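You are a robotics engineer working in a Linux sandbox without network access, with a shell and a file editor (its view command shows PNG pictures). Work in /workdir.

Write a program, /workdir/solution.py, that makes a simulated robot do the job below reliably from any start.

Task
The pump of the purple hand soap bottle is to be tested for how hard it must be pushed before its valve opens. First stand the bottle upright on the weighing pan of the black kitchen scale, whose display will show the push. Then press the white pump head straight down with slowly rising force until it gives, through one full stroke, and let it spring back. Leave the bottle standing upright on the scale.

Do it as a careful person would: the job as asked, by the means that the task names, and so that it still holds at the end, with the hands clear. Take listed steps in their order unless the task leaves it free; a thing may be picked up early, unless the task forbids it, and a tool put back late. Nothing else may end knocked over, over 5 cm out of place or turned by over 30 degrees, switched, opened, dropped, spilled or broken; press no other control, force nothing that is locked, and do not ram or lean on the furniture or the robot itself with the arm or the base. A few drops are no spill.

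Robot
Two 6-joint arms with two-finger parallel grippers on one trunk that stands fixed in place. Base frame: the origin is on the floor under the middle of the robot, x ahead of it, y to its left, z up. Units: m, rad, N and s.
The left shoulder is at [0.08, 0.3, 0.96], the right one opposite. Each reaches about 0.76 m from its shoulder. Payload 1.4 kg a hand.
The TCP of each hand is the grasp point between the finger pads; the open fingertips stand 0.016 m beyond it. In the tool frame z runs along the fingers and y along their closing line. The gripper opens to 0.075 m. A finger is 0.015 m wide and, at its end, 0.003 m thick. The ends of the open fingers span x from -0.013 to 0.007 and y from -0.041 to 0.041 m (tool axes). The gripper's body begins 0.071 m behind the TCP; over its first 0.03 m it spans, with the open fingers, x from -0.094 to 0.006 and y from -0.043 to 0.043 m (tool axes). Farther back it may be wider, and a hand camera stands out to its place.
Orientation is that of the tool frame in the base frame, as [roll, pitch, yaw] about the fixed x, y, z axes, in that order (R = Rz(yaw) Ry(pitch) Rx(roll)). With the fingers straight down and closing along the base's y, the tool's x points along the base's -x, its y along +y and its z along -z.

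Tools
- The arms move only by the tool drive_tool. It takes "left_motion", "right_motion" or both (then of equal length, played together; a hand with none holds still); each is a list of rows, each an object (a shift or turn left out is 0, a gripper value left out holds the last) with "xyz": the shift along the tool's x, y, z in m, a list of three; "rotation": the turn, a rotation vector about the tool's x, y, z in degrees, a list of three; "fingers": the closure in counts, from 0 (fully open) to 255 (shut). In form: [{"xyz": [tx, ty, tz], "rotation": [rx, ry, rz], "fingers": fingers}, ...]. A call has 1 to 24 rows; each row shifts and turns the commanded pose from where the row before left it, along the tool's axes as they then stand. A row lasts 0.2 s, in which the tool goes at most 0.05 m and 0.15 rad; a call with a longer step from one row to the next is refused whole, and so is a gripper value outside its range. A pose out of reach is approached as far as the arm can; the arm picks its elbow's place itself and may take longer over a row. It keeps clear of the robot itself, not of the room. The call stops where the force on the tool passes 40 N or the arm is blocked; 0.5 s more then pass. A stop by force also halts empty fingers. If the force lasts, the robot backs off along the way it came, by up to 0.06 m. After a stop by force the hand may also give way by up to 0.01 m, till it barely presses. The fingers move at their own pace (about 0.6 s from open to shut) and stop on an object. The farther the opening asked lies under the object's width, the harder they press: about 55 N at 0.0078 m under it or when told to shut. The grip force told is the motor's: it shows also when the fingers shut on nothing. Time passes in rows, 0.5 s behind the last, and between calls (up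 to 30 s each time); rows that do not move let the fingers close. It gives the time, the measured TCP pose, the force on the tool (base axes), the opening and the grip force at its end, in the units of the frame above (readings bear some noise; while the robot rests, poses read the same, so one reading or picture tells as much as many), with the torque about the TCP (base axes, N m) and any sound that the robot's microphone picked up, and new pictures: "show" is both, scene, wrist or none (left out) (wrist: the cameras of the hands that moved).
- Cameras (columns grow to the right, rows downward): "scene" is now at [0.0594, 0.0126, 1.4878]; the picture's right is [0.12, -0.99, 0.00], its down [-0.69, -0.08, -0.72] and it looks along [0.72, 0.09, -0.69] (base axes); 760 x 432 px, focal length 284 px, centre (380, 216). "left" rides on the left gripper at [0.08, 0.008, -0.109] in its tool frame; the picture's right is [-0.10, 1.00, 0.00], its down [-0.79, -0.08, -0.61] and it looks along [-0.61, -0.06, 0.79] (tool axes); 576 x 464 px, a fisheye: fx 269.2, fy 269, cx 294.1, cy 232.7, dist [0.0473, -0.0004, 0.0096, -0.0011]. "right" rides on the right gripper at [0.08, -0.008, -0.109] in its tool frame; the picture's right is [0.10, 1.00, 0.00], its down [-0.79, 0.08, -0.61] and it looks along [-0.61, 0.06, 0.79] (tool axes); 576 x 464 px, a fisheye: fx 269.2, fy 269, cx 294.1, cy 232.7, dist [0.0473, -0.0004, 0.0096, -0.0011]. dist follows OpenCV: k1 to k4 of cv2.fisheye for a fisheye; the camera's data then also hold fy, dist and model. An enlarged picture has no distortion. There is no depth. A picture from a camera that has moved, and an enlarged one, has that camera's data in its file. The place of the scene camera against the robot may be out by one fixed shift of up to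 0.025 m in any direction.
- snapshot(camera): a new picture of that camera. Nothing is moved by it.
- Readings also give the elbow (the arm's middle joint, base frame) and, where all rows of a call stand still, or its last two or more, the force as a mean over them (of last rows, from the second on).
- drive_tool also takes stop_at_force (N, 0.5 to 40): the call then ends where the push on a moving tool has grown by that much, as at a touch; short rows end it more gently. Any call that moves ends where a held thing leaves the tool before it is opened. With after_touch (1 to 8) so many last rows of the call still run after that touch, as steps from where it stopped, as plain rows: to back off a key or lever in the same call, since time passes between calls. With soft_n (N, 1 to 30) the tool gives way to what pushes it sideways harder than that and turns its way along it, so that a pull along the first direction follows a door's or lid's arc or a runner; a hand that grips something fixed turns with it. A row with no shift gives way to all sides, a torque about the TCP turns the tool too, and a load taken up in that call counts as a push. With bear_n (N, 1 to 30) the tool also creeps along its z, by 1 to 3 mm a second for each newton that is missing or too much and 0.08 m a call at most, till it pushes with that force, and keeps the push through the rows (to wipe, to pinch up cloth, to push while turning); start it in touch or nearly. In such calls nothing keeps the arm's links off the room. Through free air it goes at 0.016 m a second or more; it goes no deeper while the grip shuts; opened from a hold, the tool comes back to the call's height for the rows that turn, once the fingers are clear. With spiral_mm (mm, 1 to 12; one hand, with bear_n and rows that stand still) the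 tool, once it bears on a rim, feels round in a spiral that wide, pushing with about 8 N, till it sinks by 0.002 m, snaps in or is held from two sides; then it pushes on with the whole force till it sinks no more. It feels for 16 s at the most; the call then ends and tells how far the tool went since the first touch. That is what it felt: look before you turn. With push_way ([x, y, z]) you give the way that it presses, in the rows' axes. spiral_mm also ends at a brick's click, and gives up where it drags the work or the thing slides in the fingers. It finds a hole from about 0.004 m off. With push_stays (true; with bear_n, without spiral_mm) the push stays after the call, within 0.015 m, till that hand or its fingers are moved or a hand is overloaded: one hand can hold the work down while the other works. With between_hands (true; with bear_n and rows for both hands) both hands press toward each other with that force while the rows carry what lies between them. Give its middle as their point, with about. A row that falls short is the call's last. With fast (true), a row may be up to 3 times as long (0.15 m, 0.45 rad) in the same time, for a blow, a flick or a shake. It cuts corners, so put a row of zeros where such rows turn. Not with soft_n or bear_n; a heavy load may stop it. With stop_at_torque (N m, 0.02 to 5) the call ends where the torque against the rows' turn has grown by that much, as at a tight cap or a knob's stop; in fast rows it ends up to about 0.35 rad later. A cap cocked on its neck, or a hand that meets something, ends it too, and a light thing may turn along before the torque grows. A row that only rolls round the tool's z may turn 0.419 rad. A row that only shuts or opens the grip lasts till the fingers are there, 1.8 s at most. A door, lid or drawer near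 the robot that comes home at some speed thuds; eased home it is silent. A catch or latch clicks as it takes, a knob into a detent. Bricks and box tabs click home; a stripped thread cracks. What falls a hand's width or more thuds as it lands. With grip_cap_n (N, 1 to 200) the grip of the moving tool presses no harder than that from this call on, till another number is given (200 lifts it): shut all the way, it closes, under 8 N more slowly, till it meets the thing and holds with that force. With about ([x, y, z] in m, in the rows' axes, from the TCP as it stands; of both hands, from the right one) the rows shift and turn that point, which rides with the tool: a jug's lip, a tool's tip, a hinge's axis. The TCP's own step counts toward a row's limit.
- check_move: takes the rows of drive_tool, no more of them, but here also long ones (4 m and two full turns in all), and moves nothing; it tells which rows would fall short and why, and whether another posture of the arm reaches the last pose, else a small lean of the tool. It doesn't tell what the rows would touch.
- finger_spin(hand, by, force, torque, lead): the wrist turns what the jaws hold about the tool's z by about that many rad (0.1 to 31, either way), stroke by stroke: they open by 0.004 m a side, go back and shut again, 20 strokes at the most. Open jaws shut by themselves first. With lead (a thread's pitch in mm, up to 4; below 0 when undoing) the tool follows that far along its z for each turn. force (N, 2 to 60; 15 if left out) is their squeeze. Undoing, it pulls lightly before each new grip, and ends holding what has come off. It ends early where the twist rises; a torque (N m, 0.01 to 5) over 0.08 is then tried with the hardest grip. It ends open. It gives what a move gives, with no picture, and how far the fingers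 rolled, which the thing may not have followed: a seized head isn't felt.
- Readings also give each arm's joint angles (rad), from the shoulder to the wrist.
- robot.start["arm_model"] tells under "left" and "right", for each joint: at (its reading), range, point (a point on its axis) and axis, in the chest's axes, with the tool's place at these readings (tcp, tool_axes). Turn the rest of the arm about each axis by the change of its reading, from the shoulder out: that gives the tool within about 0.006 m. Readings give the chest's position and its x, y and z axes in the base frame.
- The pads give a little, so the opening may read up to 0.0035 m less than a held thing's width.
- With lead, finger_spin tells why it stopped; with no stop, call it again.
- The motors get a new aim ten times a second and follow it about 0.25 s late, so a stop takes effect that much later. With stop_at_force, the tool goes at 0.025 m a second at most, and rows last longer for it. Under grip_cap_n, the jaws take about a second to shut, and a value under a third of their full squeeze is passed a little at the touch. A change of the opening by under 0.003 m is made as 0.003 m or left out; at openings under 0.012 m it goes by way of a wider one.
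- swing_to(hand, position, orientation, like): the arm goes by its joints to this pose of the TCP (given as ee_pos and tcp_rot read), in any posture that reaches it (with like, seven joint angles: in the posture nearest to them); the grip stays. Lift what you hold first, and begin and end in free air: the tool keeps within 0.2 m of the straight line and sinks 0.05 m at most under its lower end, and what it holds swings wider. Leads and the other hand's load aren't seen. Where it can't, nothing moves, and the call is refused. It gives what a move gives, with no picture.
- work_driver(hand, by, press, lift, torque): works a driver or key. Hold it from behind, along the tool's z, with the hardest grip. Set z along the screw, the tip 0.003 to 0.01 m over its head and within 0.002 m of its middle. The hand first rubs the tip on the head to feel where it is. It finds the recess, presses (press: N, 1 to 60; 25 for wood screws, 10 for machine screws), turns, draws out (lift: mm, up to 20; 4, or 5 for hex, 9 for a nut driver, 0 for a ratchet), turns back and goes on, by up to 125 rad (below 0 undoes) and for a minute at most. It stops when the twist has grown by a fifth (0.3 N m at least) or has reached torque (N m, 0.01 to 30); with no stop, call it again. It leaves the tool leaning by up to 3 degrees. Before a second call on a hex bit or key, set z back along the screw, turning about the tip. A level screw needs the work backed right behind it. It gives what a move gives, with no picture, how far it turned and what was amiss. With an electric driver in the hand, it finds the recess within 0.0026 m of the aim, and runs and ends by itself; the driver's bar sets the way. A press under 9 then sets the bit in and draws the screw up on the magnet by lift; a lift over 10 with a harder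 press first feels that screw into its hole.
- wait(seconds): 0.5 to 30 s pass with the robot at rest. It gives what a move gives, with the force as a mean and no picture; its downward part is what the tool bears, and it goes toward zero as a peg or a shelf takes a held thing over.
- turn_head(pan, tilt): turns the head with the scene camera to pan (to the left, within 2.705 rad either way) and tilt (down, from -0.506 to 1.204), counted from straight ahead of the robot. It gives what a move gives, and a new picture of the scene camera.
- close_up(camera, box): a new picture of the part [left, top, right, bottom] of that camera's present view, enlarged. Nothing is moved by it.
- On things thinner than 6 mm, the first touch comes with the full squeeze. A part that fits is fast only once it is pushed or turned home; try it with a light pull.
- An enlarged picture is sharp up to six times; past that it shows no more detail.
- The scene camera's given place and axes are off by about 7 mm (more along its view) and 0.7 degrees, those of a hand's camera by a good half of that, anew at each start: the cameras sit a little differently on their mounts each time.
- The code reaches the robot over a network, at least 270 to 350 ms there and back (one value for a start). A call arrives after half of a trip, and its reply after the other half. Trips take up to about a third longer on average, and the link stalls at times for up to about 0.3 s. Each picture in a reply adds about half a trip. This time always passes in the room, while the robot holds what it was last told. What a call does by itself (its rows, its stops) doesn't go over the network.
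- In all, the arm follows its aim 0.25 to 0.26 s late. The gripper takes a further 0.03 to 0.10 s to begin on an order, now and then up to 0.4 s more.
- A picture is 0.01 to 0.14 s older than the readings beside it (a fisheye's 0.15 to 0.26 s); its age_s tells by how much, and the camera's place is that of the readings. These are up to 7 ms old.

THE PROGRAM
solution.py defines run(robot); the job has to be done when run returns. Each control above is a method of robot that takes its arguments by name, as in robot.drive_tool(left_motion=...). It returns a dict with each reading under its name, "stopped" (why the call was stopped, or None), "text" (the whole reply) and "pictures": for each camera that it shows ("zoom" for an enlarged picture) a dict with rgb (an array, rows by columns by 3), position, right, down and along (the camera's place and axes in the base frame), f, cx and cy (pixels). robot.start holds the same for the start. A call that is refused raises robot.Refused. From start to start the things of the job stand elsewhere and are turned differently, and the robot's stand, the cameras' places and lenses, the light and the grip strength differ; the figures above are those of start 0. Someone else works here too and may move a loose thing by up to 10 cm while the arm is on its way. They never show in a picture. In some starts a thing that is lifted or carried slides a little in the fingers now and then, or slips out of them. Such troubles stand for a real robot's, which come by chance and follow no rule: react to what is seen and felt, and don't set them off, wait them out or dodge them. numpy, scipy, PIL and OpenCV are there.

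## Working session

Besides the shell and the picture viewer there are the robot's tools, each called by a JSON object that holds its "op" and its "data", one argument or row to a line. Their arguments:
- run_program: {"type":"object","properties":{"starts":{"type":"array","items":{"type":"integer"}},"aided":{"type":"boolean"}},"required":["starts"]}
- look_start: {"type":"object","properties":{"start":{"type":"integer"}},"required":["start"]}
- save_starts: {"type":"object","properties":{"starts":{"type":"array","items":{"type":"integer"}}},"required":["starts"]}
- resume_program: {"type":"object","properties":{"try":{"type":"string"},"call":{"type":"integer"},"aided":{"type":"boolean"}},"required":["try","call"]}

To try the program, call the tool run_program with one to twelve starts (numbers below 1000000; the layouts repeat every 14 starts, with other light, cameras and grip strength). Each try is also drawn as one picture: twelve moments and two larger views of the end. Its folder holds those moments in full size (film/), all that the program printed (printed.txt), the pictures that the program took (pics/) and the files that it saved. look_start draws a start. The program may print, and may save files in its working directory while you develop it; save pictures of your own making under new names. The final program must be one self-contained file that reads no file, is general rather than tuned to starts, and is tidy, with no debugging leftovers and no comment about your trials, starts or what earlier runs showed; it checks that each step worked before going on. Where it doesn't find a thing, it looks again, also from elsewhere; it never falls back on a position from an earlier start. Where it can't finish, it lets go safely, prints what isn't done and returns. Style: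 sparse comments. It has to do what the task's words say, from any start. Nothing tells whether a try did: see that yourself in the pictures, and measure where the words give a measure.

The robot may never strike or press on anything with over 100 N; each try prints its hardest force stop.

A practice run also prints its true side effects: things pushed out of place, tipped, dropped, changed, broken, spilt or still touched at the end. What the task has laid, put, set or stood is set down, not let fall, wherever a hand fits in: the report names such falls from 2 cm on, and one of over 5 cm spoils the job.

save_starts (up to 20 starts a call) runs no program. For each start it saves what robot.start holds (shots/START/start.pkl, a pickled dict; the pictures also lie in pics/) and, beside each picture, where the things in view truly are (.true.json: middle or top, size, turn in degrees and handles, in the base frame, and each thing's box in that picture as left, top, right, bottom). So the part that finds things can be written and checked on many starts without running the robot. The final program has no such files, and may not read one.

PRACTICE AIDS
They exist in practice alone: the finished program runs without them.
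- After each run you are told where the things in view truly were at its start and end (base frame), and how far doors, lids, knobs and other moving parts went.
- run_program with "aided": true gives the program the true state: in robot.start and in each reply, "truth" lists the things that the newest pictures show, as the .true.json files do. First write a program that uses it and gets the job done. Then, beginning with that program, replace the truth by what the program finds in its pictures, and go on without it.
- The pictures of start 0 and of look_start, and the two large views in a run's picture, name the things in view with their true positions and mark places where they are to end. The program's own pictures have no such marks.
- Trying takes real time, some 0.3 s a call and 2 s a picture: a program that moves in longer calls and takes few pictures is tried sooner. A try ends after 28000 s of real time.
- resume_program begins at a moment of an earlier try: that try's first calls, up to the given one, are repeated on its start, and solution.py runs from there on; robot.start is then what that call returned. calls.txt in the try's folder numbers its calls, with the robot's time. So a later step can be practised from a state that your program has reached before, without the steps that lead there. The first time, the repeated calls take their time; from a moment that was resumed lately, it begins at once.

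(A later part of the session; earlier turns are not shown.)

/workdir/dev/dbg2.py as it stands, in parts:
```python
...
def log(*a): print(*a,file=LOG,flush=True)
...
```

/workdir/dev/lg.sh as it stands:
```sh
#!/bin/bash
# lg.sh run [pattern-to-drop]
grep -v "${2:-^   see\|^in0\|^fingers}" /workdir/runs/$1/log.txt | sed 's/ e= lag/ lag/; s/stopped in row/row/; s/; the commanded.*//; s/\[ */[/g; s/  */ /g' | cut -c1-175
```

{"op": "run_program", "data": {
  "starts": [44,45,46,47,48,49,50,51,52,53,54,55]
}}

```text
start 44: the program ran to its end; ended at 221 s after 163 calls; force stops 0; side effects: none; picture: runs/041_start44/film.png
truly, at the start (base frame, m): hand soap bottle middle [0.43, -0.13, 0.997], turned -90.0 degrees; kitchen scale pan top [0.448, 0.09, 0.932], turned -90.0 degrees; soap pump middle [0.433, -0.138, 1.121], slid to -0.0 (shut 0.0, open 0.013); kitchen scale middle [0.43, 0.09, 0.923], turned -90.0 degrees; disposal switch middle [0.318, -0.42, 0.78], turned to -6.0 degrees (shut -6.0, open 6.0); kitchen scale tare button middle [0.344, 0.035, 0.933], slid to -0.0 (shut 0.0, open 0.002); soap pump collar middle [0.43, -0.13, 1.009], turned -90.0 degrees
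truly, at the end (base frame, m): hand soap bottle middle [0.451, 0.09, 1.015], turned -49.0 degrees; kitchen scale pan top [0.448, 0.09, 0.932], turned -90.0 degrees; soap pump middle [0.458, 0.086, 1.139], slid to -0.0 (shut 0.0, open 0.013); disposal switch middle [0.318, -0.42, 0.78], turned to -6.0 degrees (shut -6.0, open 6.0); soap pump collar middle [0.451, 0.09, 1.027], turned -49.0 degrees; kitchen scale middle [0.43, 0.09, 0.923], turned -90.0 degrees; spray button middle [0.664, -0.633, 1.156], slid to -0.0 (shut 0.0, open 0.003); kitchen scale tare button middle [0.344, 0.035, 0.933], slid to -0.0 (shut 0.0, open 0.002); spray head middle [0.683, -0.644, 1.15], slid to -0.0 (shut 0.0, open 0.07)
truly, parts that move: soap pump slides from 0 (shut) to 13 (open) mm: -0 at the start, -0 to 13 on the way, -0 at the end; disposal switch turns from -6 (shut) to 6 (open) degrees: -6 at the start, -6 to -6 on the way, -6 at the end; kitchen scale tare button slides from 0 (shut) to 2 (open) mm: -0 at the start, -0 to -0 on the way, -0 at the end; spray button slides from 0 (shut) to 3 (open) mm: -0 at the start, -0 to -0 on the way, -0 at the end; spray head slides from 0 (shut) to 70 (open) mm: -0 at the start, -0 to -0 on the way, -0 at the end
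Done

start 45: the program ran to its end; ended at 173 s after 146 calls; force stops 0; side effects: none; picture: runs/041_start45/film.png
truly, at the start (base frame, m): hand soap bottle middle [0.6, 0.13, 0.997], turned -90.0 degrees; kitchen scale pan top [0.618, 0.35, 0.932], turned -90.0 degrees; soap pump middle [0.603, 0.122, 1.121], slid to -0.0 (shut 0.0, open 0.013); kitchen scale tare button middle [0.514, 0.295, 0.933], slid to -0.0 (shut 0.0, open 0.002); disposal switch middle [0.318, -0.32, 0.78], turned to -6.0 degrees (shut -6.0, open 6.0); kitchen scale middle [0.6, 0.35, 0.923], turned -90.0 degrees; soap pump collar middle [0.6, 0.13, 1.009], turned -90.0 degrees
truly, at the end (base frame, m): hand soap bottle middle [0.613, 0.347, 1.015], turned -67.0 degrees; kitchen scale pan top [0.618, 0.35, 0.932], turned -90.0 degrees; soap pump middle [0.618, 0.341, 1.139], slid to -0.0 (shut 0.0, open 0.013); kitchen scale tare button middle [0.514, 0.295, 0.933], slid to -0.0 (shut 0.0, open 0.002); soap pump collar middle [0.613, 0.347, 1.027], turned -67.0 degrees; disposal switch middle [0.318, -0.32, 0.78], turned to -6.0 degrees (shut -6.0, open 6.0); spray button middle [0.664, -0.533, 1.156], slid to -0.0 (shut 0.0, open 0.003); kitchen scale middle [0.6, 0.35, 0.923], turned -90.0 degrees; spray head middle [0.683, -0.544, 1.15], slid to -0.0 (shut 0.0, open 0.07)
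truly, parts that move: soap pump slides from 0 (shut) to 13 (open) mm: -0 at the start, -0 to 13 on the way, -0 at the end; kitchen scale tare button slides from 0 (shut) to 2 (open) mm: -0 at the start, -0 to -0 on the way, -0 at the end; disposal switch turns from -6 (shut) to 6 (open) degrees: -6 at the start, -6 to -6 on the way, -6 at the end; spray head slides from 0 (shut) to 70 (open) mm: -0 at the start, -0 to -0 on the way, -0 at the end; spray button slides from 0 (shut) to 3 (open) mm: -0 at the start, -0 to -0 on the way, -0 at the end
Done

start 46: the program ran to its end; ended at 186 s after 140 calls; force stops 0; side effects: none; picture: runs/041_start46/film.png
truly, at the start (base frame, m): hand soap bottle middle [0.6, 0.019, 0.997], turned -90.0 degrees; kitchen scale pan top [0.618, 0.239, 0.932], turned -90.0 degrees; soap pump middle [0.603, 0.011, 1.121], slid to -0.0 (shut 0.0, open 0.013); kitchen scale tare button middle [0.514, 0.184, 0.933], slid to -0.0 (shut 0.0, open 0.002); disposal switch middle [0.318, -0.42, 0.78], turned to -6.0 degrees (shut -6.0, open 6.0); kitchen scale middle [0.6, 0.239, 0.923], turned -90.0 degrees; soap pump collar middle [0.6, 0.019, 1.009], turned -90.0 degrees
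truly, at the end (base frame, m): hand soap bottle middle [0.605, 0.234, 1.015], turned -69.0 degrees; kitchen scale pan top [0.618, 0.239, 0.932], turned -90.0 degrees; soap pump middle [0.61, 0.228, 1.139], slid to -0.0 (shut 0.0, open 0.013); soap pump collar middle [0.605, 0.234, 1.027], turned -69.0 degrees; kitchen scale tare button middle [0.514, 0.184, 0.933], slid to -0.0 (shut 0.0, open 0.002); disposal switch middle [0.318, -0.42, 0.78], turned to -6.0 degrees (shut -6.0, open 6.0); kitchen scale middle [0.6, 0.239, 0.923], turned -90.0 degrees; spray button middle [0.664, -0.633, 1.156], slid to -0.0 (shut 0.0, open 0.003); spray head middle [0.683, -0.644, 1.15], slid to -0.0 (shut 0.0, open 0.07)
truly, parts that move: soap pump slides from 0 (shut) to 13 (open) mm: -0 at the start, -0 to 13 on the way, -0 at the end; kitchen scale tare button slides from 0 (shut) to 2 (open) mm: -0 at the start, -0 to -0 on the way, -0 at the end; disposal switch turns from -6 (shut) to 6 (open) degrees: -6 at the start, -6 to -6 on the way, -6 at the end; spray button slides from 0 (shut) to 3 (open) mm: -0 at the start, -0 to -0 on the way, -0 at the end; spray head slides from 0 (shut) to 70 (open) mm: -0 at the start, -0 to -0 on the way, -0 at the end
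Done

start 47: the program ran to its end; ended at 180 s after 136 calls; force stops 0; side effects: none; picture: runs/041_start47/film.png
truly, at the start (base frame, m): hand soap bottle middle [0.542, -0.13, 0.997], turned -90.0 degrees; kitchen scale pan top [0.56, 0.09, 0.932], turned -90.0 degrees; soap pump middle [0.545, -0.138, 1.121], slid to -0.0 (shut 0.0, open 0.013); disposal switch middle [0.368, -0.42, 0.78], turned to -6.0 degrees (shut -6.0, open 6.0); kitchen scale tare button middle [0.456, 0.035, 0.933], slid to -0.0 (shut 0.0, open 0.002); kitchen scale middle [0.542, 0.09, 0.923], turned -90.0 degrees; left base unit door middle [0.384, 0.281, 0.521], turned to 0.0 degrees (shut 0.0, open 108.0); soap pump collar middle [0.542, -0.13, 1.009], turned -90.0 degrees
truly, at the end (base frame, m): hand soap bottle middle [0.557, 0.093, 1.015], turned -71.0 degrees; kitchen scale pan top [0.56, 0.09, 0.932], turned -90.0 degrees; soap pump middle [0.562, 0.086, 1.139], slid to -0.0 (shut 0.0, open 0.013); disposal switch middle [0.368, -0.42, 0.78], turned to -6.0 degrees (shut -6.0, open 6.0); soap pump collar middle [0.557, 0.093, 1.027], turned -71.0 degrees
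truly, parts that move: soap pump slides from 0 (shut) to 13 (open) mm: -0 at the start, -0 to 13 on the way, -0 at the end; disposal switch turns from -6 (shut) to 6 (open) degrees: -6 at the start, -6 to -6 on the way, -6 at the end; kitchen scale tare button slides from 0 (shut) to 2 (open) mm: -0 at the start, -0 to -0 on the way, -0 at the end; left base unit door turns from 0 (shut) to 108 (open) degrees: 0 at the start, 0 to 0 on the way, 0 at the end
Done

start 48: the program ran to its end; ended at 169 s after 128 calls; force stops 0; side effects: none; picture: runs/041_start48/film.png
truly, at the start (base frame, m): hand soap bottle middle [0.6, 0.097, 0.997], turned -90.0 degrees; kitchen scale pan top [0.618, 0.317, 0.932], turned -90.0 degrees; soap pump middle [0.603, 0.089, 1.121], slid to -0.0 (shut 0.0, open 0.013); kitchen scale tare button middle [0.514, 0.262, 0.933], slid to -0.0 (shut 0.0, open 0.002); disposal switch middle [0.318, -0.37, 0.78], turned to -6.0 degrees (shut -6.0, open 6.0); kitchen scale middle [0.6, 0.317, 0.923], turned -90.0 degrees; soap pump collar middle [0.6, 0.097, 1.009], turned -90.0 degrees
truly, at the end (base frame, m): hand soap bottle middle [0.622, 0.308, 1.015], turned -69.0 degrees; kitchen scale pan top [0.618, 0.317, 0.932], turned -90.0 degrees; soap pump middle [0.627, 0.302, 1.139], slid to -0.0 (shut 0.0, open 0.013); kitchen scale tare button middle [0.514, 0.262, 0.933], slid to -0.0 (shut 0.0, open 0.002); soap pump collar middle [0.622, 0.308, 1.027], turned -69.0 degrees; disposal switch middle [0.318, -0.37, 0.78], turned to -6.0 degrees (shut -6.0, open 6.0); kitchen scale middle [0.6, 0.317, 0.923], turned -90.0 degrees; spray button middle [0.664, -0.583, 1.156], slid to -0.0 (shut 0.0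, open 0.003); spray head middle [0.683, -0.594, 1.15], slid to -0.0 (shut 0.0, open 0.07)
truly, parts that move: soap pump slides from 0 (shut) to 13 (open) mm: -0 at the start, -0 to 13 on the way, -0 at the end; kitchen scale tare button slides from 0 (shut) to 2 (open) mm: -0 at the start, -0 to -0 on the way, -0 at the end; disposal switch turns from -6 (shut) to 6 (open) degrees: -6 at the start, -6 to -6 on the way, -6 at the end; spray button slides from 0 (shut) to 3 (open) mm: -0 at the start, -0 to -0 on the way, -0 at the end; spray head slides from 0 (shut) to 70 (open) mm: -0 at the start, -0 to -0 on the way, -0 at the end
Done

start 49: the program ran to its end; ended at 227 s after 165 calls; force stops 0; side effects: none; picture: runs/041_start49/film.png
truly, at the start (base frame, m): hand soap bottle middle [0.699, -0.13, 0.997], turned -90.0 degrees; kitchen scale pan top [0.717, 0.09, 0.932], turned -90.0 degrees; soap pump middle [0.702, -0.138, 1.121], slid to -0.0 (shut 0.0, open 0.013); disposal switch middle [0.368, -0.42, 0.78], turned to -6.0 degrees (shut -6.0, open 6.0); left base unit door middle [0.384, 0.281, 0.521], turned to 0.0 degrees (shut 0.0, open 108.0)
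truly, at the end (base frame, m): hand soap bottle middle [0.716, 0.084, 1.015], turned -65.0 degrees; kitchen scale pan top [0.717, 0.09, 0.932], turned -90.0 degrees; soap pump middle [0.722, 0.078, 1.139], slid to -0.0 (shut 0.0, open 0.013); disposal switch middle [0.368, -0.42, 0.78], turned to -6.0 degrees (shut -6.0, open 6.0)
truly, parts that move: soap pump slides from 0 (shut) to 13 (open) mm: -0 at the start, -0 to 13 on the way, -0 at the end; disposal switch turns from -6 (shut) to 6 (open) degrees: -6 at the start, -6 to -6 on the way, -6 at the end; left base unit door turns from 0 (shut) to 108 (open) degrees: 0 at the start, 0 to 0 on the way, 0 at the end; kitchen scale tare button slides from 0 (shut) to 2 (open) mm: -0 at the start, -0 to -0 on the way, -0 at the end
Done

start 50: the program ran to its end; ended at 169 s after 131 calls; force stops 0; side effects: none; picture: runs/041_start50/film.png
truly, at the start (base frame, m): hand soap bottle middle [0.6, -0.203, 0.997], turned -90.0 degrees; kitchen scale pan top [0.618, 0.017, 0.932], turned -90.0 degrees; soap pump middle [0.603, -0.211, 1.121], slid to -0.0 (shut 0.0, open 0.013); disposal switch middle [0.318, -0.42, 0.78], turned to -6.0 degrees (shut -6.0, open 6.0); kitchen scale tare button middle [0.514, -0.038, 0.933], slid to -0.0 (shut 0.0, open 0.002); kitchen scale middle [0.6, 0.017, 0.923], turned -90.0 degrees; soap pump collar middle [0.6, -0.203, 1.009], turned -90.0 degrees
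truly, at the end (base frame, m): hand soap bottle middle [0.619, 0.018, 1.015], turned -70.0 degrees; kitchen scale pan top [0.618, 0.017, 0.932], turned -90.0 degrees; soap pump middle [0.624, 0.012, 1.139], slid to -0.0 (shut 0.0, open 0.013); disposal switch middle [0.318, -0.42, 0.78], turned to -6.0 degrees (shut -6.0, open 6.0); spray button middle [0.664, -0.633, 1.156], slid to -0.0 (shut 0.0, open 0.003); spray head middle [0.683, -0.644, 1.15], slid to -0.0 (shut 0.0, open 0.07)
truly, parts that move: soap pump slides from 0 (shut) to 13 (open) mm: -0 at the start, -0 to 13 on the way, -0 at the end; disposal switch turns from -6 (shut) to 6 (open) degrees: -6 at the start, -6 to -6 on the way, -6 at the end; kitchen scale tare button slides from 0 (shut) to 2 (open) mm: -0 at the start, -0 to -0 on the way, -0 at the end; spray button slides from 0 (shut) to 3 (open) mm: -0 at the start, -0 to -0 on the way, -0 at the end; spray head slides from 0 (shut) to 70 (open) mm: -0 at the start, -0 to -0 on the way, -0 at the end
Done

start 51: the program ran to its end; ended at 233 s after 172 calls; force stops 0; side effects: none; picture: runs/041_start51/film.png
truly, at the start (base frame, m): hand soap bottle middle [0.502, -0.08, 0.997], turned -90.0 degrees; kitchen scale pan top [0.52, 0.14, 0.932], turned -90.0 degrees; soap pump middle [0.505, -0.088, 1.121], slid to -0.0 (shut 0.0, open 0.013); kitchen scale tare button middle [0.416, 0.085, 0.933], slid to -0.0 (shut 0.0, open 0.002); kitchen scale middle [0.502, 0.14, 0.923], turned -90.0 degrees; disposal switch middle [0.318, -0.37, 0.78], turned to -6.0 degrees (shut -6.0, open 6.0); soap pump collar middle [0.502, -0.08, 1.009], turned -90.0 degrees
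truly, at the end (base frame, m): hand soap bottle middle [0.511, 0.134, 1.015], turned -61.0 degrees; soap pump middle [0.517, 0.129, 1.139], slid to -0.0 (shut 0.0, open 0.013); disposal switch middle [0.318, -0.37, 0.78], turned to -6.0 degrees (shut -6.0, open 6.0); soap pump collar middle [0.511, 0.134, 1.027], turned -61.0 degrees; kitchen scale middle [0.502, 0.14, 0.923], turned -90.0 degrees; spray button middle [0.664, -0.583, 1.156], slid to -0.0 (shut 0.0, open 0.003); kitchen scale tare button middle [0.416, 0.085, 0.933], slid to -0.0 (shut 0.0, open 0.002); spray head middle [0.683, -0.594, 1.15], slid to -0.0 (shut 0.0, open 0.07)
truly, parts that move: soap pump slides from 0 (shut) to 13 (open) mm: -0 at the start, -0 to 13 on the way, -0 at the end; kitchen scale tare button slides from 0 (shut) to 2 (open) mm: -0 at the start, -0 to -0 on the way, -0 at the end; disposal switch turns from -6 (shut) to 6 (open) degrees: -6 at the start, -6 to -6 on the way, -6 at the end; spray button slides from 0 (shut) to 3 (open) mm: -0 at the start, -0 to -0 on the way, -0 at the end; spray head slides from 0 (shut) to 70 (open) mm: -0 at the start, -0 to -0 on the way, -0 at the end
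Trouble: the left arm was stopped: stopped (left hand): the held thing left the tool; the commanded pose is now the measured one
Trouble: the bottle has slipped out of the fingers
Done

start 52: the program ran to its end; ended at 171 s after 136 calls; force stops 0; side effects: none; picture: runs/041_start52/film.png
truly, at the start (base frame, m): hand soap bottle middle [0.6, 0.052, 0.997], turned -90.0 degrees; kitchen scale pan top [0.618, 0.272, 0.932], turned -90.0 degrees; soap pump middle [0.603, 0.044, 1.121], slid to -0.0 (shut 0.0, open 0.013); kitchen scale tare button middle [0.514, 0.217, 0.933], slid to -0.0 (shut 0.0, open 0.002); disposal switch middle [0.318, -0.42, 0.78], turned to -6.0 degrees (shut -6.0, open 6.0); kitchen scale middle [0.6, 0.272, 0.923], turned -90.0 degrees; soap pump collar middle [0.6, 0.052, 1.009], turned -90.0 degrees
truly, at the end (base frame, m): hand soap bottle middle [0.617, 0.272, 1.015], turned -67.0 degrees; kitchen scale pan top [0.618, 0.272, 0.932], turned -90.0 degrees; soap pump middle [0.623, 0.266, 1.139], slid to -0.0 (shut 0.0, open 0.013); soap pump collar middle [0.617, 0.272, 1.027], turned -67.0 degrees; kitchen scale tare button middle [0.514, 0.217, 0.933], slid to -0.0 (shut 0.0, open 0.002); disposal switch middle [0.318, -0.42, 0.78], turned to -6.0 degrees (shut -6.0, open 6.0); kitchen scale middle [0.6, 0.272, 0.923], turned -90.0 degrees; spray button middle [0.664, -0.633, 1.156], slid to -0.0 (shut 0.0, open 0.003)
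truly, parts that move: soap pump slides from 0 (shut) to 13 (open) mm: -0 at the start, -0 to 13 on the way, -0 at the end; kitchen scale tare button slides from 0 (shut) to 2 (open) mm: -0 at the start, -0 to -0 on the way, -0 at the end; disposal switch turns from -6 (shut) to 6 (open) degrees: -6 at the start, -6 to -6 on the way, -6 at the end; spray button slides from 0 (shut) to 3 (open) mm: -0 at the start, -0 to -0 on the way, -0 at the end
Done

start 53: the program ran to its end; ended at 178 s after 133 calls; force stops 0; side effects: none; picture: runs/041_start53/film.png
truly, at the start (base frame, m): hand soap bottle middle [0.542, -0.08, 0.997], turned -90.0 degrees; kitchen scale pan top [0.56, 0.14, 0.932], turned -90.0 degrees; soap pump middle [0.545, -0.088, 1.121], slid to -0.0 (shut 0.0, open 0.013); disposal switch middle [0.368, -0.37, 0.78], turned to -6.0 degrees (shut -6.0, open 6.0); kitchen scale tare button middle [0.456, 0.085, 0.933], slid to -0.0 (shut 0.0, open 0.002); kitchen scale middle [0.542, 0.14, 0.923], turned -90.0 degrees; left base unit door middle [0.384, 0.331, 0.521], turned to 0.0 degrees (shut 0.0, open 108.0); soap pump collar middle [0.542, -0.08, 1.009], turned -90.0 degrees
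truly, at the end (base frame, m): hand soap bottle middle [0.552, 0.138, 1.015], turned -68.0 degrees; kitchen scale pan top [0.56, 0.14, 0.932], turned -90.0 degrees; soap pump middle [0.558, 0.132, 1.139], slid to -0.0 (shut 0.0, open 0.013); soap pump collar middle [0.552, 0.138, 1.027], turned -68.0 degrees; disposal switch middle [0.368, -0.37, 0.78], turned to -6.0 degrees (shut -6.0, open 6.0); kitchen scale tare button middle [0.456, 0.085, 0.933], slid to -0.0 (shut 0.0, open 0.002); kitchen scale middle [0.542, 0.14, 0.923], turned -90.0 degrees
truly, parts that move: soap pump slides from 0 (shut) to 13 (open) mm: -0 at the start, -0 to 13 on the way, -0 at the end; disposal switch turns from -6 (shut) to 6 (open) degrees: -6 at the start, -6 to -6 on the way, -6 at the end; kitchen scale tare button slides from 0 (shut) to 2 (open) mm: -0 at the start, -0 to -0 on the way, -0 at the end; left base unit door turns from 0 (shut) to 108 (open) degrees: 0 at the start, 0 to 0 on the way, 0 at the end
Done

start 54: the program ran to its end; ended at 174 s after 130 calls; force stops 0; side effects: none; picture: runs/041_start54/film.png
truly, at the start (base frame, m): hand soap bottle middle [0.667, -0.18, 0.997], turned -90.0 degrees; kitchen scale pan top [0.685, 0.04, 0.932], turned -90.0 degrees; soap pump middle [0.67, -0.188, 1.121], slid to -0.0 (shut 0.0, open 0.013); disposal switch middle [0.318, -0.47, 0.78], turned to -6.0 degrees (shut -6.0, open 6.0); kitchen scale tare button middle [0.581, -0.015, 0.933], slid to -0.0 (shut 0.0, open 0.002)
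truly, at the end (base frame, m): hand soap bottle middle [0.686, 0.042, 1.015], turned -68.0 degrees; kitchen scale pan top [0.685, 0.04, 0.932], turned -90.0 degrees; soap pump middle [0.692, 0.036, 1.139], slid to -0.0 (shut 0.0, open 0.013); disposal switch middle [0.318, -0.47, 0.78], turned to -6.0 degrees (shut -6.0, open 6.0); spray button middle [0.664, -0.683, 1.156], slid to -0.0 (shut 0.0, open 0.003)
truly, parts that move: soap pump slides from 0 (shut) to 13 (open) mm: -0 at the start, -0 to 13 on the way, -0 at the end; disposal switch turns from -6 (shut) to 6 (open) degrees: -6 at the start, -6 to -6 on the way, -6 at the end; kitchen scale tare button slides from 0 (shut) to 2 (open) mm: -0 at the start, -0 to -0 on the way, -0 at the end; spray button slides from 0 (shut) to 3 (open) mm: -0 at the start, -0 to -0 on the way, -0 at the end
Done

start 55: the program ran to its end; ended at 189 s after 138 calls; force stops 0; side effects: none; picture: runs/041_start55/film.png
truly, at the start (base frame, m): hand soap bottle middle [0.667, -0.18, 0.997], turned -90.0 degrees; kitchen scale pan top [0.685, 0.04, 0.932], turned -90.0 degrees; soap pump middle [0.67, -0.188, 1.121], slid to -0.0 (shut 0.0, open 0.013); disposal switch middle [0.318, -0.47, 0.78], turned to -6.0 degrees (shut -6.0, open 6.0); kitchen scale tare button middle [0.581, -0.015, 0.933], slid to -0.0 (shut 0.0, open 0.002)
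truly, at the end (base frame, m): hand soap bottle middle [0.688, 0.042, 1.015], turned -72.0 degrees; kitchen scale pan top [0.685, 0.04, 0.932], turned -90.0 degrees; soap pump middle [0.693, 0.035, 1.139], slid to -0.0 (shut 0.0, open 0.013); disposal switch middle [0.318, -0.47, 0.78], turned to -6.0 degrees (shut -6.0, open 6.0); spray button middle [0.664, -0.683, 1.156], slid to -0.0 (shut 0.0, open 0.003)
truly, parts that move: soap pump slides from 0 (shut) to 13 (open) mm: -0 at the start, -0 to 13 on the way, -0 at the end; disposal switch turns from -6 (shut) to 6 (open) degrees: -6 at the start, -6 to -6 on the way, -6 at the end; kitchen scale tare button slides from 0 (shut) to 2 (open) mm: -0 at the start, -0 to -0 on the way, -0 at the end; spray button slides from 0 (shut) to 3 (open) mm: -0 at the start, -0 to -0 on the way, -0 at the end
Done
```

```bash
cd /workdir; dev/lg.sh 041_start51 | sed 's/ | None None//' | grep -v "^press\|^ stroke\|^ov" | head -60; echo; dev/lg.sh 041_start44 | sed 's/ | None None//' | grep -v "^press\|^ stroke\|^ov" | head -60; dev/lg.sh 036_start23 | grep -n "TROUBLE" 
```

```text
scale [0.5137 0.1389 0.9423] 0.0 0.8
bottle [0.5015 -0.0839 0.9243] [-12. -223. -18.] 2 0.6
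near l t=21.4 p=[0.3499 0.0484 1.0781] lag=2 pitch=0.5 L=0.0 Fz=2.4 w=0.075 
track [1.4 0.3 -0. ] 0.65
bottle [0.5017 -0.0841 0.9243] [-13. -223. -18.] 2 0.56
grip l t=42.7 p=[0.4968 -0.0869 1.092 ] e=[0.8 -0.7 -1.5] lag=7 pitch=-4.4 L=0.0 Fz=1.0 w=0.0329 
 held [1.4 0.4 -4. ] 0.68 [-3.4 -0.3]
bias [-0.0074 0.0005 0.0073] [-3.7 -2.3 -0. ]
track [60.7 -165.3 0. ] 0.23
step l t=48.8 p=[0.5013 -0.0868 1.1061] e=[2.7 0.9 -7.3] lag=76 pitch=-3.7 L=4.6 Fz=-8.5 w=0.0329 
step l t=49.8 p=[0.4993 -0.0865 1.1401] e=[-0.5 -1. 15.9] lag=56 pitch=-7.2 L=4.6 Fz=-4.1 w=0.035 
TROUBLE the left arm was stopped: stopped (left hand): the held thing left the tool
open l t=54.0 p=[0.4952 -0.0834 1.1847] lag=1 pitch=-13.9 L=0.0 Fz=-0.3 w=0.0745 
TROUBLE the bottle has slipped out of the fingers
scale [0.5139 0.1389 0.9423] 0.1 0.8
bottle [0.4984 -0.1063 0.9243] [-16. -245. -18.] 14 0.56
near l t=71.1 p=[0.3454 0.0303 1.087 ] lag=3 pitch=-3.8 L=0.0 Fz=1.6 w=0.0745 
track [1.2 0. -0. ] 0.72
bottle [0.4982 -0.1062 0.9243] [-17. -245. -18.] 14 0.55
grip l t=98.7 p=[0.4963 -0.1095 1.0905] e=[1.8 -2.8 -3.2] lag=12 pitch=-4.3 L=0.0 Fz=0.2 w=0.0329 
 held [-1.6 0.5 -6.2] 0.62 [-3. 0.]
bias [-0.0059 0.0015 0.0089] [-3.7 -2.4 -0. ]
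track [-11.9 10.6 0. ] 0.3
step l t=104.7 p=[0.4991 -0.1096 1.1061] e=[0.3 -1.1 -6.1] lag=74 pitch=-4.0 L=4.6 Fz=-9.2 w=0.0329 
step l t=105.8 p=[0.4984 -0.1094 1.124 ] e=[0. 0. -0.1] lag=71 pitch=-4.1 L=4.6 Fz=-7.3 w=0.0329 
step l t=106.9 p=[0.5011 -0.0775 1.1293] e=[0.9 1.1 2.8] lag=63 pitch=-4.6 L=4.6 Fz=-3.1 w=0.0329 
step l t=108.0 p=[0.5042 -0.0478 1.127 ] e=[0.7 0.5 0.5] lag=63 pitch=-4.3 L=4.6 Fz=-2.7 w=0.0329 
step l t=109.1 p=[0.5065 -0.0169 1.1268] e=[0.3 1. 0.3] lag=61 pitch=-4.1 L=4.6 Fz=-5.6 w=0.0329 
 held [-2.1 0.4 -5.8] 0.66 [-2.4 0. ]
step l t=111.4 p=[0.5078 0.0142 1.1264] e=[-0. 0.4 0.3] lag=60 pitch=-3.9 L=4.6 Fz=-3.9 w=0.0329 
step l t=112.5 p=[0.5092 0.0451 1.1267] e=[0. 0.8 0.6] lag=58 pitch=-3.9 L=4.6 Fz=-2.7 w=0.0329 
step l t=113.6 p=[0.5105 0.0754 1.1299] e=[-0.4 0. 3.8] lag=54 pitch=-4.5 L=4.6 Fz=-3.6 w=0.0329 
step l t=114.7 p=[0.5125 0.1046 1.1236] e=[-0.8 -0.1 -2.5] lag=52 pitch=-3.1 L=4.6 Fz=-5.5 w=0.0329 
step l t=115.7 p=[0.5136 0.1345 1.1265] e=[-0.6 -1.2 0.4] lag=55 pitch=-3.7 L=4.6 Fz=-3.4 w=0.0329 
track [-1.5 0.4 -0. ] 0.69
step l t=117.4 p=[0.5147 0.1347 1.1154] e=[0.6 0.2 0.9] lag=44 pitch=-3.7 L=4.6 Fz=-1.1 w=0.0329 
step l t=118.4 p=[0.5147 0.1348 1.1085] e=[0.6 0.3 0.4] lag=44 pitch=-3.6 L=4.6 Fz=-1.0 w=0.0329 
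unload l t=119.5 p=[0.5146 0.135 1.1076] lag=32 pitch=-3.5 L=0.0 Fz=1.2 w=0.0329 
unload l t=120.5 p=[0.5145 0.1348 1.1071] lag=18 pitch=-3.4 L=0.0 Fz=0.3 w=0.0329 
unload l t=121.6 p=[0.5142 0.1346 1.1066] lag=5 pitch=-3.5 L=0.0 Fz=1.8 w=0.0329 
unload l t=122.6 p=[0.514 0.1343 1.1064] lag=1 pitch=-3.5 L=0.0 Fz=0.2 w=0.0329 
open l t=124.3 p=[0.5148 0.1349 1.1092] lag=3 pitch=-4.2 L=0.0 Fz=0.9 w=0.0747 
scale [0.5154 0.1398 0.9387] -0.0 0.78
bottle [0.5109 0.1345 0.9387] [-5. -5. -0.] 40 0.48
near l t=138.7 p=[0.3165 0.2052 1.1056] lag=2 pitch=-3.3 L=0.0 Fz=0.0 w=0.0747 
track [-0.6 -0.5 0. ] 0.76
bottle [0.5109 0.1343 0.9387] [-4. -5. -0.] 41 0.46
poised l t=170.4 p=[0.4984 0.1363 1.1706] lag=10 pitch=0.9 L=0.0 Fz=-2.8 w=0.0 
full l t=208.9 p=[0.4944 0.1371 1.1486] lag=136 pitch=5.3 L=-15.5 Fz=12.2 w=0.0 
eased l t=217.4 p=[0.4977 0.1373 1.1723] lag=8 pitch=0.7 L=0.0 Fz=0.6 w=0.0 
off l t=220.3 p=[0.4594 0.1509 1.1927] lag=4 pitch=-0.5 L=0.0 Fz=-1.0 w=0.0 
scale [0.5155 0.1399 0.9384] 0.1 0.78
bottle [0.5111 0.1343 0.9384] [-4. -6. -0.] 41 0.46

scale [0.4454 0.0746 0.9383] 0.0 0.85
bottle [0.4299 -0.1496 0.9203] [-15. -224. -18.] 7 0.43
near r t=20.1 p=[0.2927 -0.205 1.0816] lag=4 pitch=-0.4 L=0.0 Fz=3.1 w=0.075 
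track [0.1 0.1 -0. ] 0.8
bottle [0.4294 -0.1493 0.9203] [-16. -224. -18.] 7 0.43
grip r t=38.9 p=[0.4395 -0.1239 1.0793] e=[3.8 2. 1.1] lag=3 pitch=-1.3 L=0.0 Fz=0.4 w=0.0326 
 held [2.7 -0.2 -6. ] 0.64 [-3.3 -0.5]
bias [0.0047 0.0228 -0.0027] [1.6 -0.2 -0. ]
track [-0. 0. -0.] 0.82
step r t=45.2 p=[0.441 -0.1229 1.1031] e=[0.1 0.4 3.6] lag=53 pitch=-2.1 L=4.6 Fz=-7.0 w=0.0289 
 held [19.5 -7.2 -6.4] 0.3 [-10.3 -0.5]
 held [18.7 0.7 -5.6] 0.66 [-8. -0.5]
step r t=48.9 p=[0.4219 -0.1313 1.1061] e=[-0.2 0.1 1.4] lag=48 pitch=-8.8 L=4.6 Fz=-0.6 w=0.0185 
 held [16. 0.7 -5.2] 0.41 [-9.5 -8. ]
step r t=51.2 p=[0.4224 -0.1307 1.1 ] e=[0.3 0.8 5.9] lag=36 pitch=-10.1 L=4.6 Fz=1.0 w=0.0185 
step r t=52.3 p=[0.4224 -0.131 1.0998] e=[0.3 0.5 6.7] lag=31 pitch=-10.1 L=4.6 Fz=-1.8 w=0.0185 
unload r t=53.3 p=[0.4225 -0.1308 1.0993] lag=19 pitch=-10.0 L=0.0 Fz=0.5 w=0.0185 
unload r t=54.4 p=[0.4222 -0.1309 1.0989] lag=7 pitch=-10.1 L=0.0 Fz=2.1 w=0.0185 
unload r t=55.4 p=[0.4218 -0.1302 1.0987] lag=1 pitch=-10.0 L=0.0 Fz=1.6 w=0.0185 
open r t=57.7 p=[0.422 -0.1307 1.0987] lag=0 pitch=-10.0 L=0.0 Fz=-0.5 w=0.0746 
scale [0.4452 0.0746 0.9385] 0.0 0.83
bottle [0.4161 -0.148 0.9205] [-29. -223. -18.] 17 0.52
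near r t=72.6 p=[0.283 -0.19 1.0768] lag=1 pitch=-1.4 L=0.0 Fz=-2.1 w=0.0746 
track [0.1 0.1 -0. ] 0.81
bottle [0.4159 -0.1481 0.9205] [-29. -223. -18.] 17 0.51
grip r t=89.6 p=[0.4236 -0.1273 1.0744] e=[0.2 1.4 -3.9] lag=4 pitch=-0.3 L=0.0 Fz=1.3 w=0.033 
 held [-1.3 -0.2 -2.5] 0.64 [-2.5 0.3]
bias [0.0054 0.0199 -0.0038] [1.4 -0.1 -0. ]
track [-0. 0. -0.] 0.83
step r t=95.6 p=[0.4249 -0.1267 1.0937] e=[-0.1 -0.1 -0.5] lag=55 pitch=-0.2 L=4.6 Fz=-7.9 w=0.033 
step r t=96.7 p=[0.4243 -0.1261 1.1117] e=[-0.2 0.7 1.3] lag=53 pitch=-0.5 L=4.6 Fz=-8.1 w=0.033 
step r t=97.8 p=[0.4285 -0.0952 1.1087] e=[0.1 0.7 -1.7] lag=54 pitch=-0.0 L=4.6 Fz=-6.1 w=0.033 
step r t=98.8 p=[0.4306 -0.0648 1.1088] e=[-0.7 0.9 -1.6] lag=55 pitch=-0.3 L=4.6 Fz=-7.2 w=0.033 
 held [-1.8 -0.2 -2.7] 0.6 [-2.2 0.3]
step r t=101.1 p=[0.434 -0.036 1.1089] e=[-0.6 -0.5 -1.1] lag=56 pitch=-0.6 L=4.6 Fz=-6.0 w=0.033 
 held [-1.9 -0.2 -2.6] 0.61 [-2.3 0.3]
step r t=103.5 p=[0.4376 -0.0058 1.1107] e=[-0.4 0.1 0.8] lag=56 pitch=-0.8 L=4.6 Fz=-7.0 w=0.033 
step r t=104.5 p=[0.4422 0.024 1.1108] e=[0.1 -0.5 0.9] lag=56 pitch=-0.8 L=4.6 Fz=-6.6 w=0.033 
step r t=105.6 p=[0.4471 0.0536 1.111 ] e=[0.5 -0.4 1.1] lag=53 pitch=-0.8 L=4.6 Fz=-7.9 w=0.033 
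step r t=106.8 p=[0.4504 0.0835 1.1106] e=[-0.4 0.1 0.7] lag=54 pitch=-0.7 L=4.6 Fz=-7.8 w=0.033 
step r t=107.8 p=[0.4533 0.0956 1.1104] e=[1. -0.9 0.5] lag=54 pitch=-0.9 L=4.6 Fz=-5.6 w=0.033 
track [0.7 -0.5 -0. ] 0.63
step r t=109.5 p=[0.4525 0.0958 1.098 ] e=[-1.1 -0.1 -0.4] lag=47 pitch=-0.5 L=4.6 Fz=-2.1 w=0.033 
step r t=110.5 p=[0.4536 0.0965 1.0963] e=[0. 0.6 4.4] lag=42 pitch=-1.3 L=4.6 Fz=-2.0 w=0.033 
unload r t=111.6 p=[0.4534 0.0962 1.0958] lag=28 pitch=-1.5 L=0.0 Fz=1.0 w=0.033 
unload r t=112.6 p=[0.4533 0.0965 1.0953] lag=13 pitch=-1.5 L=0.0 Fz=1.3 w=0.033 
unload r t=113.7 p=[0.453 0.0965 1.0945] lag=2 pitch=-1.5 L=0.0 Fz=2.6 w=0.033 
open r t=116.0 p=[0.4533 0.0961 1.0948] lag=2 pitch=-1.4 L=0.0 Fz=0.0 w=0.0747 
scale [0.4452 0.0748 0.9377] 0.1 0.79
bottle [0.4523 0.077 0.9377] [7. 2. -0.] 45 0.43
near l t=133.2 p=[0.2787 0.1768 1.0992] lag=3 pitch=-0.7 L=0.0 Fz=2.1 w=0.075 
track [1. 0. -0.] 0.78
bottle [0.4528 0.0776 0.9377] [7. 3. -0.] 42 0.45
poised l t=157.7 p=[0.4452 0.0924 1.1619] lag=2 pitch=2.7 L=0.0 Fz=1.3 w=0.0 
full l t=196.5 p=[0.4419 0.0937 1.1363] lag=135 pitch=7.1 L=-15.5 Fz=13.4 w=0.0 
eased l t=205.4 p=[0.4444 0.0926 1.1571] lag=4 pitch=3.0 L=0.0 Fz=0.2 w=0.0 
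off l t=208.4 p=[0.4086 0.1128 1.178 ] lag=3 pitch=2.4 L=0.0 Fz=2.2 w=0.0 
scale [0.4451 0.0748 0.9376] 0.1 0.79
bottle [0.4498 0.076 0.9376] [5. 1. 0.] 49 0.42
```

```bash
cd /workdir; python3 - <<'E'
import glob,re,numpy as np
for f in sorted(glob.glob('runs/0[2-9]*/log.txt')):
    last=None;ls=None
    for l in open(f):
        n=[float(x) for x in re.findall(r'-?\d+\.?\d*(?:e-?\d+)?',l)]
        if l.startswith(('grip','open','full','press')): last=None
        if l.startswith('bottle') and len(n)>=3:
            p=np.array(n[:2])
            if last is not None and np.linalg.norm(p-last)>0.012: print(f,'bottle',last,p)
            last=p
        if l.startswith('scale') and len(n)>=3:
            p=np.array(n[:2])
            if ls is not None and np.linalg.norm(p-ls)>0.008: print(f,'scale',ls,p)
            ls=p
E
ls runs/041_start51; head -30 runs/041_start51/calls.txt | tail -5; ls runs | wc -l
```

```text
runs/026_start18/log.txt scale [0.614  0.2255] [0.6412 0.2448]
runs/026_start18/log.txt scale [0.6412 0.2448] [0.6134 0.2251]
runs/026_start21/log.txt bottle [ 0.7325 -0.1096] [ 0.7316 -0.096 ]
runs/040_start39/log.txt scale [0.5765 0.1525] [0.5686 0.151 ]
calls.txt
film
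film.png
log.txt
pics
printed.txt
solution.py
26 45.6 s swing_to
27 46.6 s swing_to
28 47.7 s swing_to
29 48.8 s swing_to
30 49.8 s swing_to
97
```

```bash
cd /workdir; grep -H "^bottle" runs/03[689]_*/log.txt runs/04*/log.txt | awk '{print $NF, $0}' | sort -n | head -8; grep -H "^   see" runs/04*/log.txt | python3 -c "
import sys,re,numpy as np
b=[]
for l in sys.stdin:
    s=[float(x) for x in re.findall(r'\], (\d\.\d+)\)',l)]
    b.append((max(s),l[:200].strip()))
b.sort(); print(np.percentile([x[0] for x in b],[0,1,2,5,10,50]))
for x in b[:10]: print(x)
"; grep -h "^fingers" runs/04*/log.txt | awk '{print $NF}' | sort -n | head -5
```

```text
0.28 runs/036_start21/log.txt:bottle [0.7023 0.1072 0.9371] [-17.  -1.  -0.] 2 0.28
0.34 runs/040_start37/log.txt:bottle [0.5284 0.1321 0.9306] [-8. -4. -0.] 20 0.34
0.38 runs/036_start21/log.txt:bottle [0.7109 0.1079 0.9377] [-8. -0.  0.] 42 0.38
0.39 runs/036_start21/log.txt:bottle [0.7093 0.1075 0.9377] [-9. -0.  0.] 39 0.39
0.39 runs/040_start37/log.txt:bottle [0.5275 0.1327 0.9312] [-9. -3. -0.] 20 0.39
0.4 runs/038_start30/log.txt:bottle [0.4599 0.0884 0.9395] [ 9.  3. -0.] 25 0.4
0.4 runs/038_start30/log.txt:bottle [0.4601 0.0886 0.9396] [ 9.  3. -0.] 24 0.4
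0.41 runs/038_start30/log.txt:bottle [0.4597 0.0884 0.9395] [ 8.  3. -0.] 25 0.41
[0.55   0.59   0.6    0.6185 0.64   0.72  ]
(0.55, 'runs/041_start48/log.txt:   see [([1.2, -0.0, 1.6], 0.55), ([0.7, 0.0, 1.5], 0.55)] [ 0.3 -0.2]')
(0.56, 'runs/040_start37/log.txt:   see [([4.5, -2.2, -1.2], 0.55), ([4.7, -2.3, -1.3], 0.56)] [-1.   1.5]')
(0.58, 'runs/041_start52/log.txt:   see [([-4.1, 2.5, 0.9], 0.58), ([-3.9, 2.5, 0.9], 0.57)] [ 0.7 -0.1]')
(0.59, 'runs/041_start46/log.txt:   see [([-36.3, 7.4, 60.3], 0.59)] [-3.9  5.9]')
(0.59, 'runs/041_start52/log.txt:   see [([1.6, 0.2, 0.4], 0.58), ([0.9, 0.4, 0.3], 0.59)] [0.7 0. ]')
(0.6, 'runs/040_start36/log.txt:   see [([1.0, 2.4, 0.2], 0.6), ([0.6, 2.6, 0.1], 0.57)] [-0.2  0. ]')
(0.6, 'runs/040_start43/log.txt:   see [([1.7, 0.5, 0.0], 0.6), ([1.7, 0.5, 0.1], 0.6)] [-1.1  0.2]')
(0.6, 'runs/040_start43/log.txt:   see [([26.5, -5.5, -15.6], 0.6)] [ 0.8 -4.1]')
(0.6, 'runs/041_start44/log.txt:   see [([3.0, 21.6, -6.6], 0.6)] [1.4 0.2]')
(0.6, 'runs/041_start48/log.txt:   see [([0.6, -0.1, 0.7], 0.58), ([-2.5, 0.2, -0.0], 0.6)] [-0.4 -0.2]')
0.6
0.63
0.68
0.68
0.7
```

```bash
cd /workdir; head -22 runs/041_start46/log.txt | cut -c1-170; grep -h "^bias" runs/04*/log.txt | cut -c1-80
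```

```text
scale [0.6266 0.2314 0.9168] 0.7 0.87
bottle [0.6143 0.0101 0.8988] [ -12. -221.  -18.] -2 0.66
fingers left [-0.0002  0.0012 -0.0043] 0.8
near      l t=21.4 p=[0.4352 0.1055 1.048 ] e= lag=6 pitch=1.4 L=0.0 Fz=1.2 w=0.0749 | None None  
track [ 0.1 -0.2 -0. ] 0.59
bottle [0.6138 0.0099 0.8988] [ -13. -221.  -18.] 0 0.7
   see [([-36.3, 7.4, 60.3], 0.59)] [-3.9  5.9]
in0.1     l t=28.3 p=[0.4947 0.0601 1.099 ] e= lag=1 pitch=-6.1 L=0.0 Fz=0.8 w=0.0749 | None None  
   see [([-0.8, 3.5, 2.1], 0.74), ([7.9, -2.6, 7.3], 0.39)] [ 0.  -0.3]
in0.05    l t=32.2 p=[0.5375 0.0389 1.1017] e= lag=9 pitch=-6.1 L=0.0 Fz=2.3 w=0.0749 | None None  
   see [([0.7, 1.1, -0.7], 0.72), ([3.1, -0.7, 1.3], 0.67)] [-0.3  0.3]
in0.025   l t=34.7 p=[0.5595 0.0285 1.0998] e= lag=4 pitch=-6.4 L=0.0 Fz=-1.5 w=0.0749 | None None  
   see [([3.0, -1.0, 3.0], 0.68), ([3.2, -1.1, 3.1], 0.67)] [-0.  -0.1]
in0.0     l t=37.1 p=[0.585  0.0158 1.103 ] e= lag=4 pitch=-6.7 L=0.0 Fz=-0.3 w=0.0749 | None None  
   see [([-1.2, 0.2, -0.0], 0.73), ([-1.0, 0.1, 0.2], 0.62)] [0.1 0.1]
grip      l t=43.0 p=[0.5863 0.0141 1.1007] e=[ 2.5 -1.1 -2.5] lag=6 pitch=-6.4 L=0.0 Fz=2.2 w=0.033 | None None  
   held [ 0.2  0.6 -4.9] 0.68 [-2.6  0. ]
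bias [-0.0314  0.0075  0.0427] [-5.9 -4.1  0. ]
track [ 64.7 179.    0. ] 0.26
step      l t=49.5 p=[0.5889 0.0127 1.1138] e=[ 1.1 -1.4 -8.5] lag=78 pitch=-5.6 L=4.6 Fz=-7.4 w=0.033 | None None  
step      l t=50.6 p=[0.5881 0.0144 1.1318] e=[ 1.2  0.9 -0.1] lag=74 pitch=-6.5 L=4.6 Fz=-7.9 w=0.033 | None None  
step      l t=51.7 p=[0.5914 0.0471 1.1376] e=[1.4 2.9 0.9] lag=62 pitch=-6.4 L=4.6 Fz=-2.9 w=0.033 | None None  
bias [-0.008  -0.004   0.0042] [-6.  -2.8  0. ]
bias [-0.0086 -0.0102 -0.0112] [ 0.7  1.7 -0. ]
bias [ 0.0121 -0.0195 -0.0104] [ 4.5 -1.  -0.1]
bias [ 0.0116 -0.0078 -0.0066] [2.  1.4 0. ]
bias [ 0.0103 -0.0143 -0.002 ] [ 0.8 -1.3 -0. ]
bias [-0.0234  0.0045  0.0206] [-1.1 -3.5  0. ]
bias [-0.0223  0.0019  0.0174] [-1.7 -1.2  0. ]
bias [-0.0291  0.0014  0.017 ] [-3.2 -2.   0. ]
bias [-0.0003 -0.0201  0.0017] [ 1.1  0.7 -0. ]
bias [-0.0248 -0.0068  0.0239] [-3.5 -0.3 -0. ]
bias [-0.0194  0.034   0.018 ] [ 4.3 -1.7  0. ]
bias [-0.0066  0.0111  0.0181] [ 3.3 -2.5 -0. ]
bias [ 0.003  -0.002  -0.0028] [-0.6 -1.  -0. ]
bias [ 0.0199 -0.0114 -0.0077] [3.6 2.4 0.1]
bias [ 0.0067 -0.0134  0.0107] [-1.  -1.4 -0. ]
bias [ 0.0047  0.0228 -0.0027] [ 1.6 -0.2 -0. ]
bias [ 0.0054  0.0199 -0.0038] [ 1.4 -0.1 -0. ]
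bias [-0.0019  0.0092  0.0059] [-2.7 -1.7 -0. ]
bias [-0.0314  0.0075  0.0427] [-5.9 -4.1  0. ]
bias [ 0.0015 -0.0126 -0.0108] [-1.3  0.9  0. ]
bias [ 0.0033 -0.0233 -0.0166] [ 4.5 -0.9 -0.1]
bias [-0.0191  0.0066 -0.0011] [2.3 1.1 0. ]
bias [-0.017  -0.0047  0.0003] [ 0.9 -1.7 -0. ]
bias [-0.0203 -0.0185  0.0006] [-0.7 -3.  -0. ]
bias [-0.0074  0.0005  0.0073] [-3.7 -2.3 -0. ]
bias [-0.0059  0.0015  0.0089] [-3.7 -2.4 -0. ]
bias [ 0.0148 -0.0087 -0.0154] [ 1.2  0.4 -0. ]
bias [-0.0151  0.0104  0.0151] [-2.3 -0.  -0. ]
bias [-0.0178  0.0069  0.0009] [ 4.3 -1.1  0.1]
bias [-0.0185  0.0054  0.0066] [ 2.9 -2.   0. ]
```

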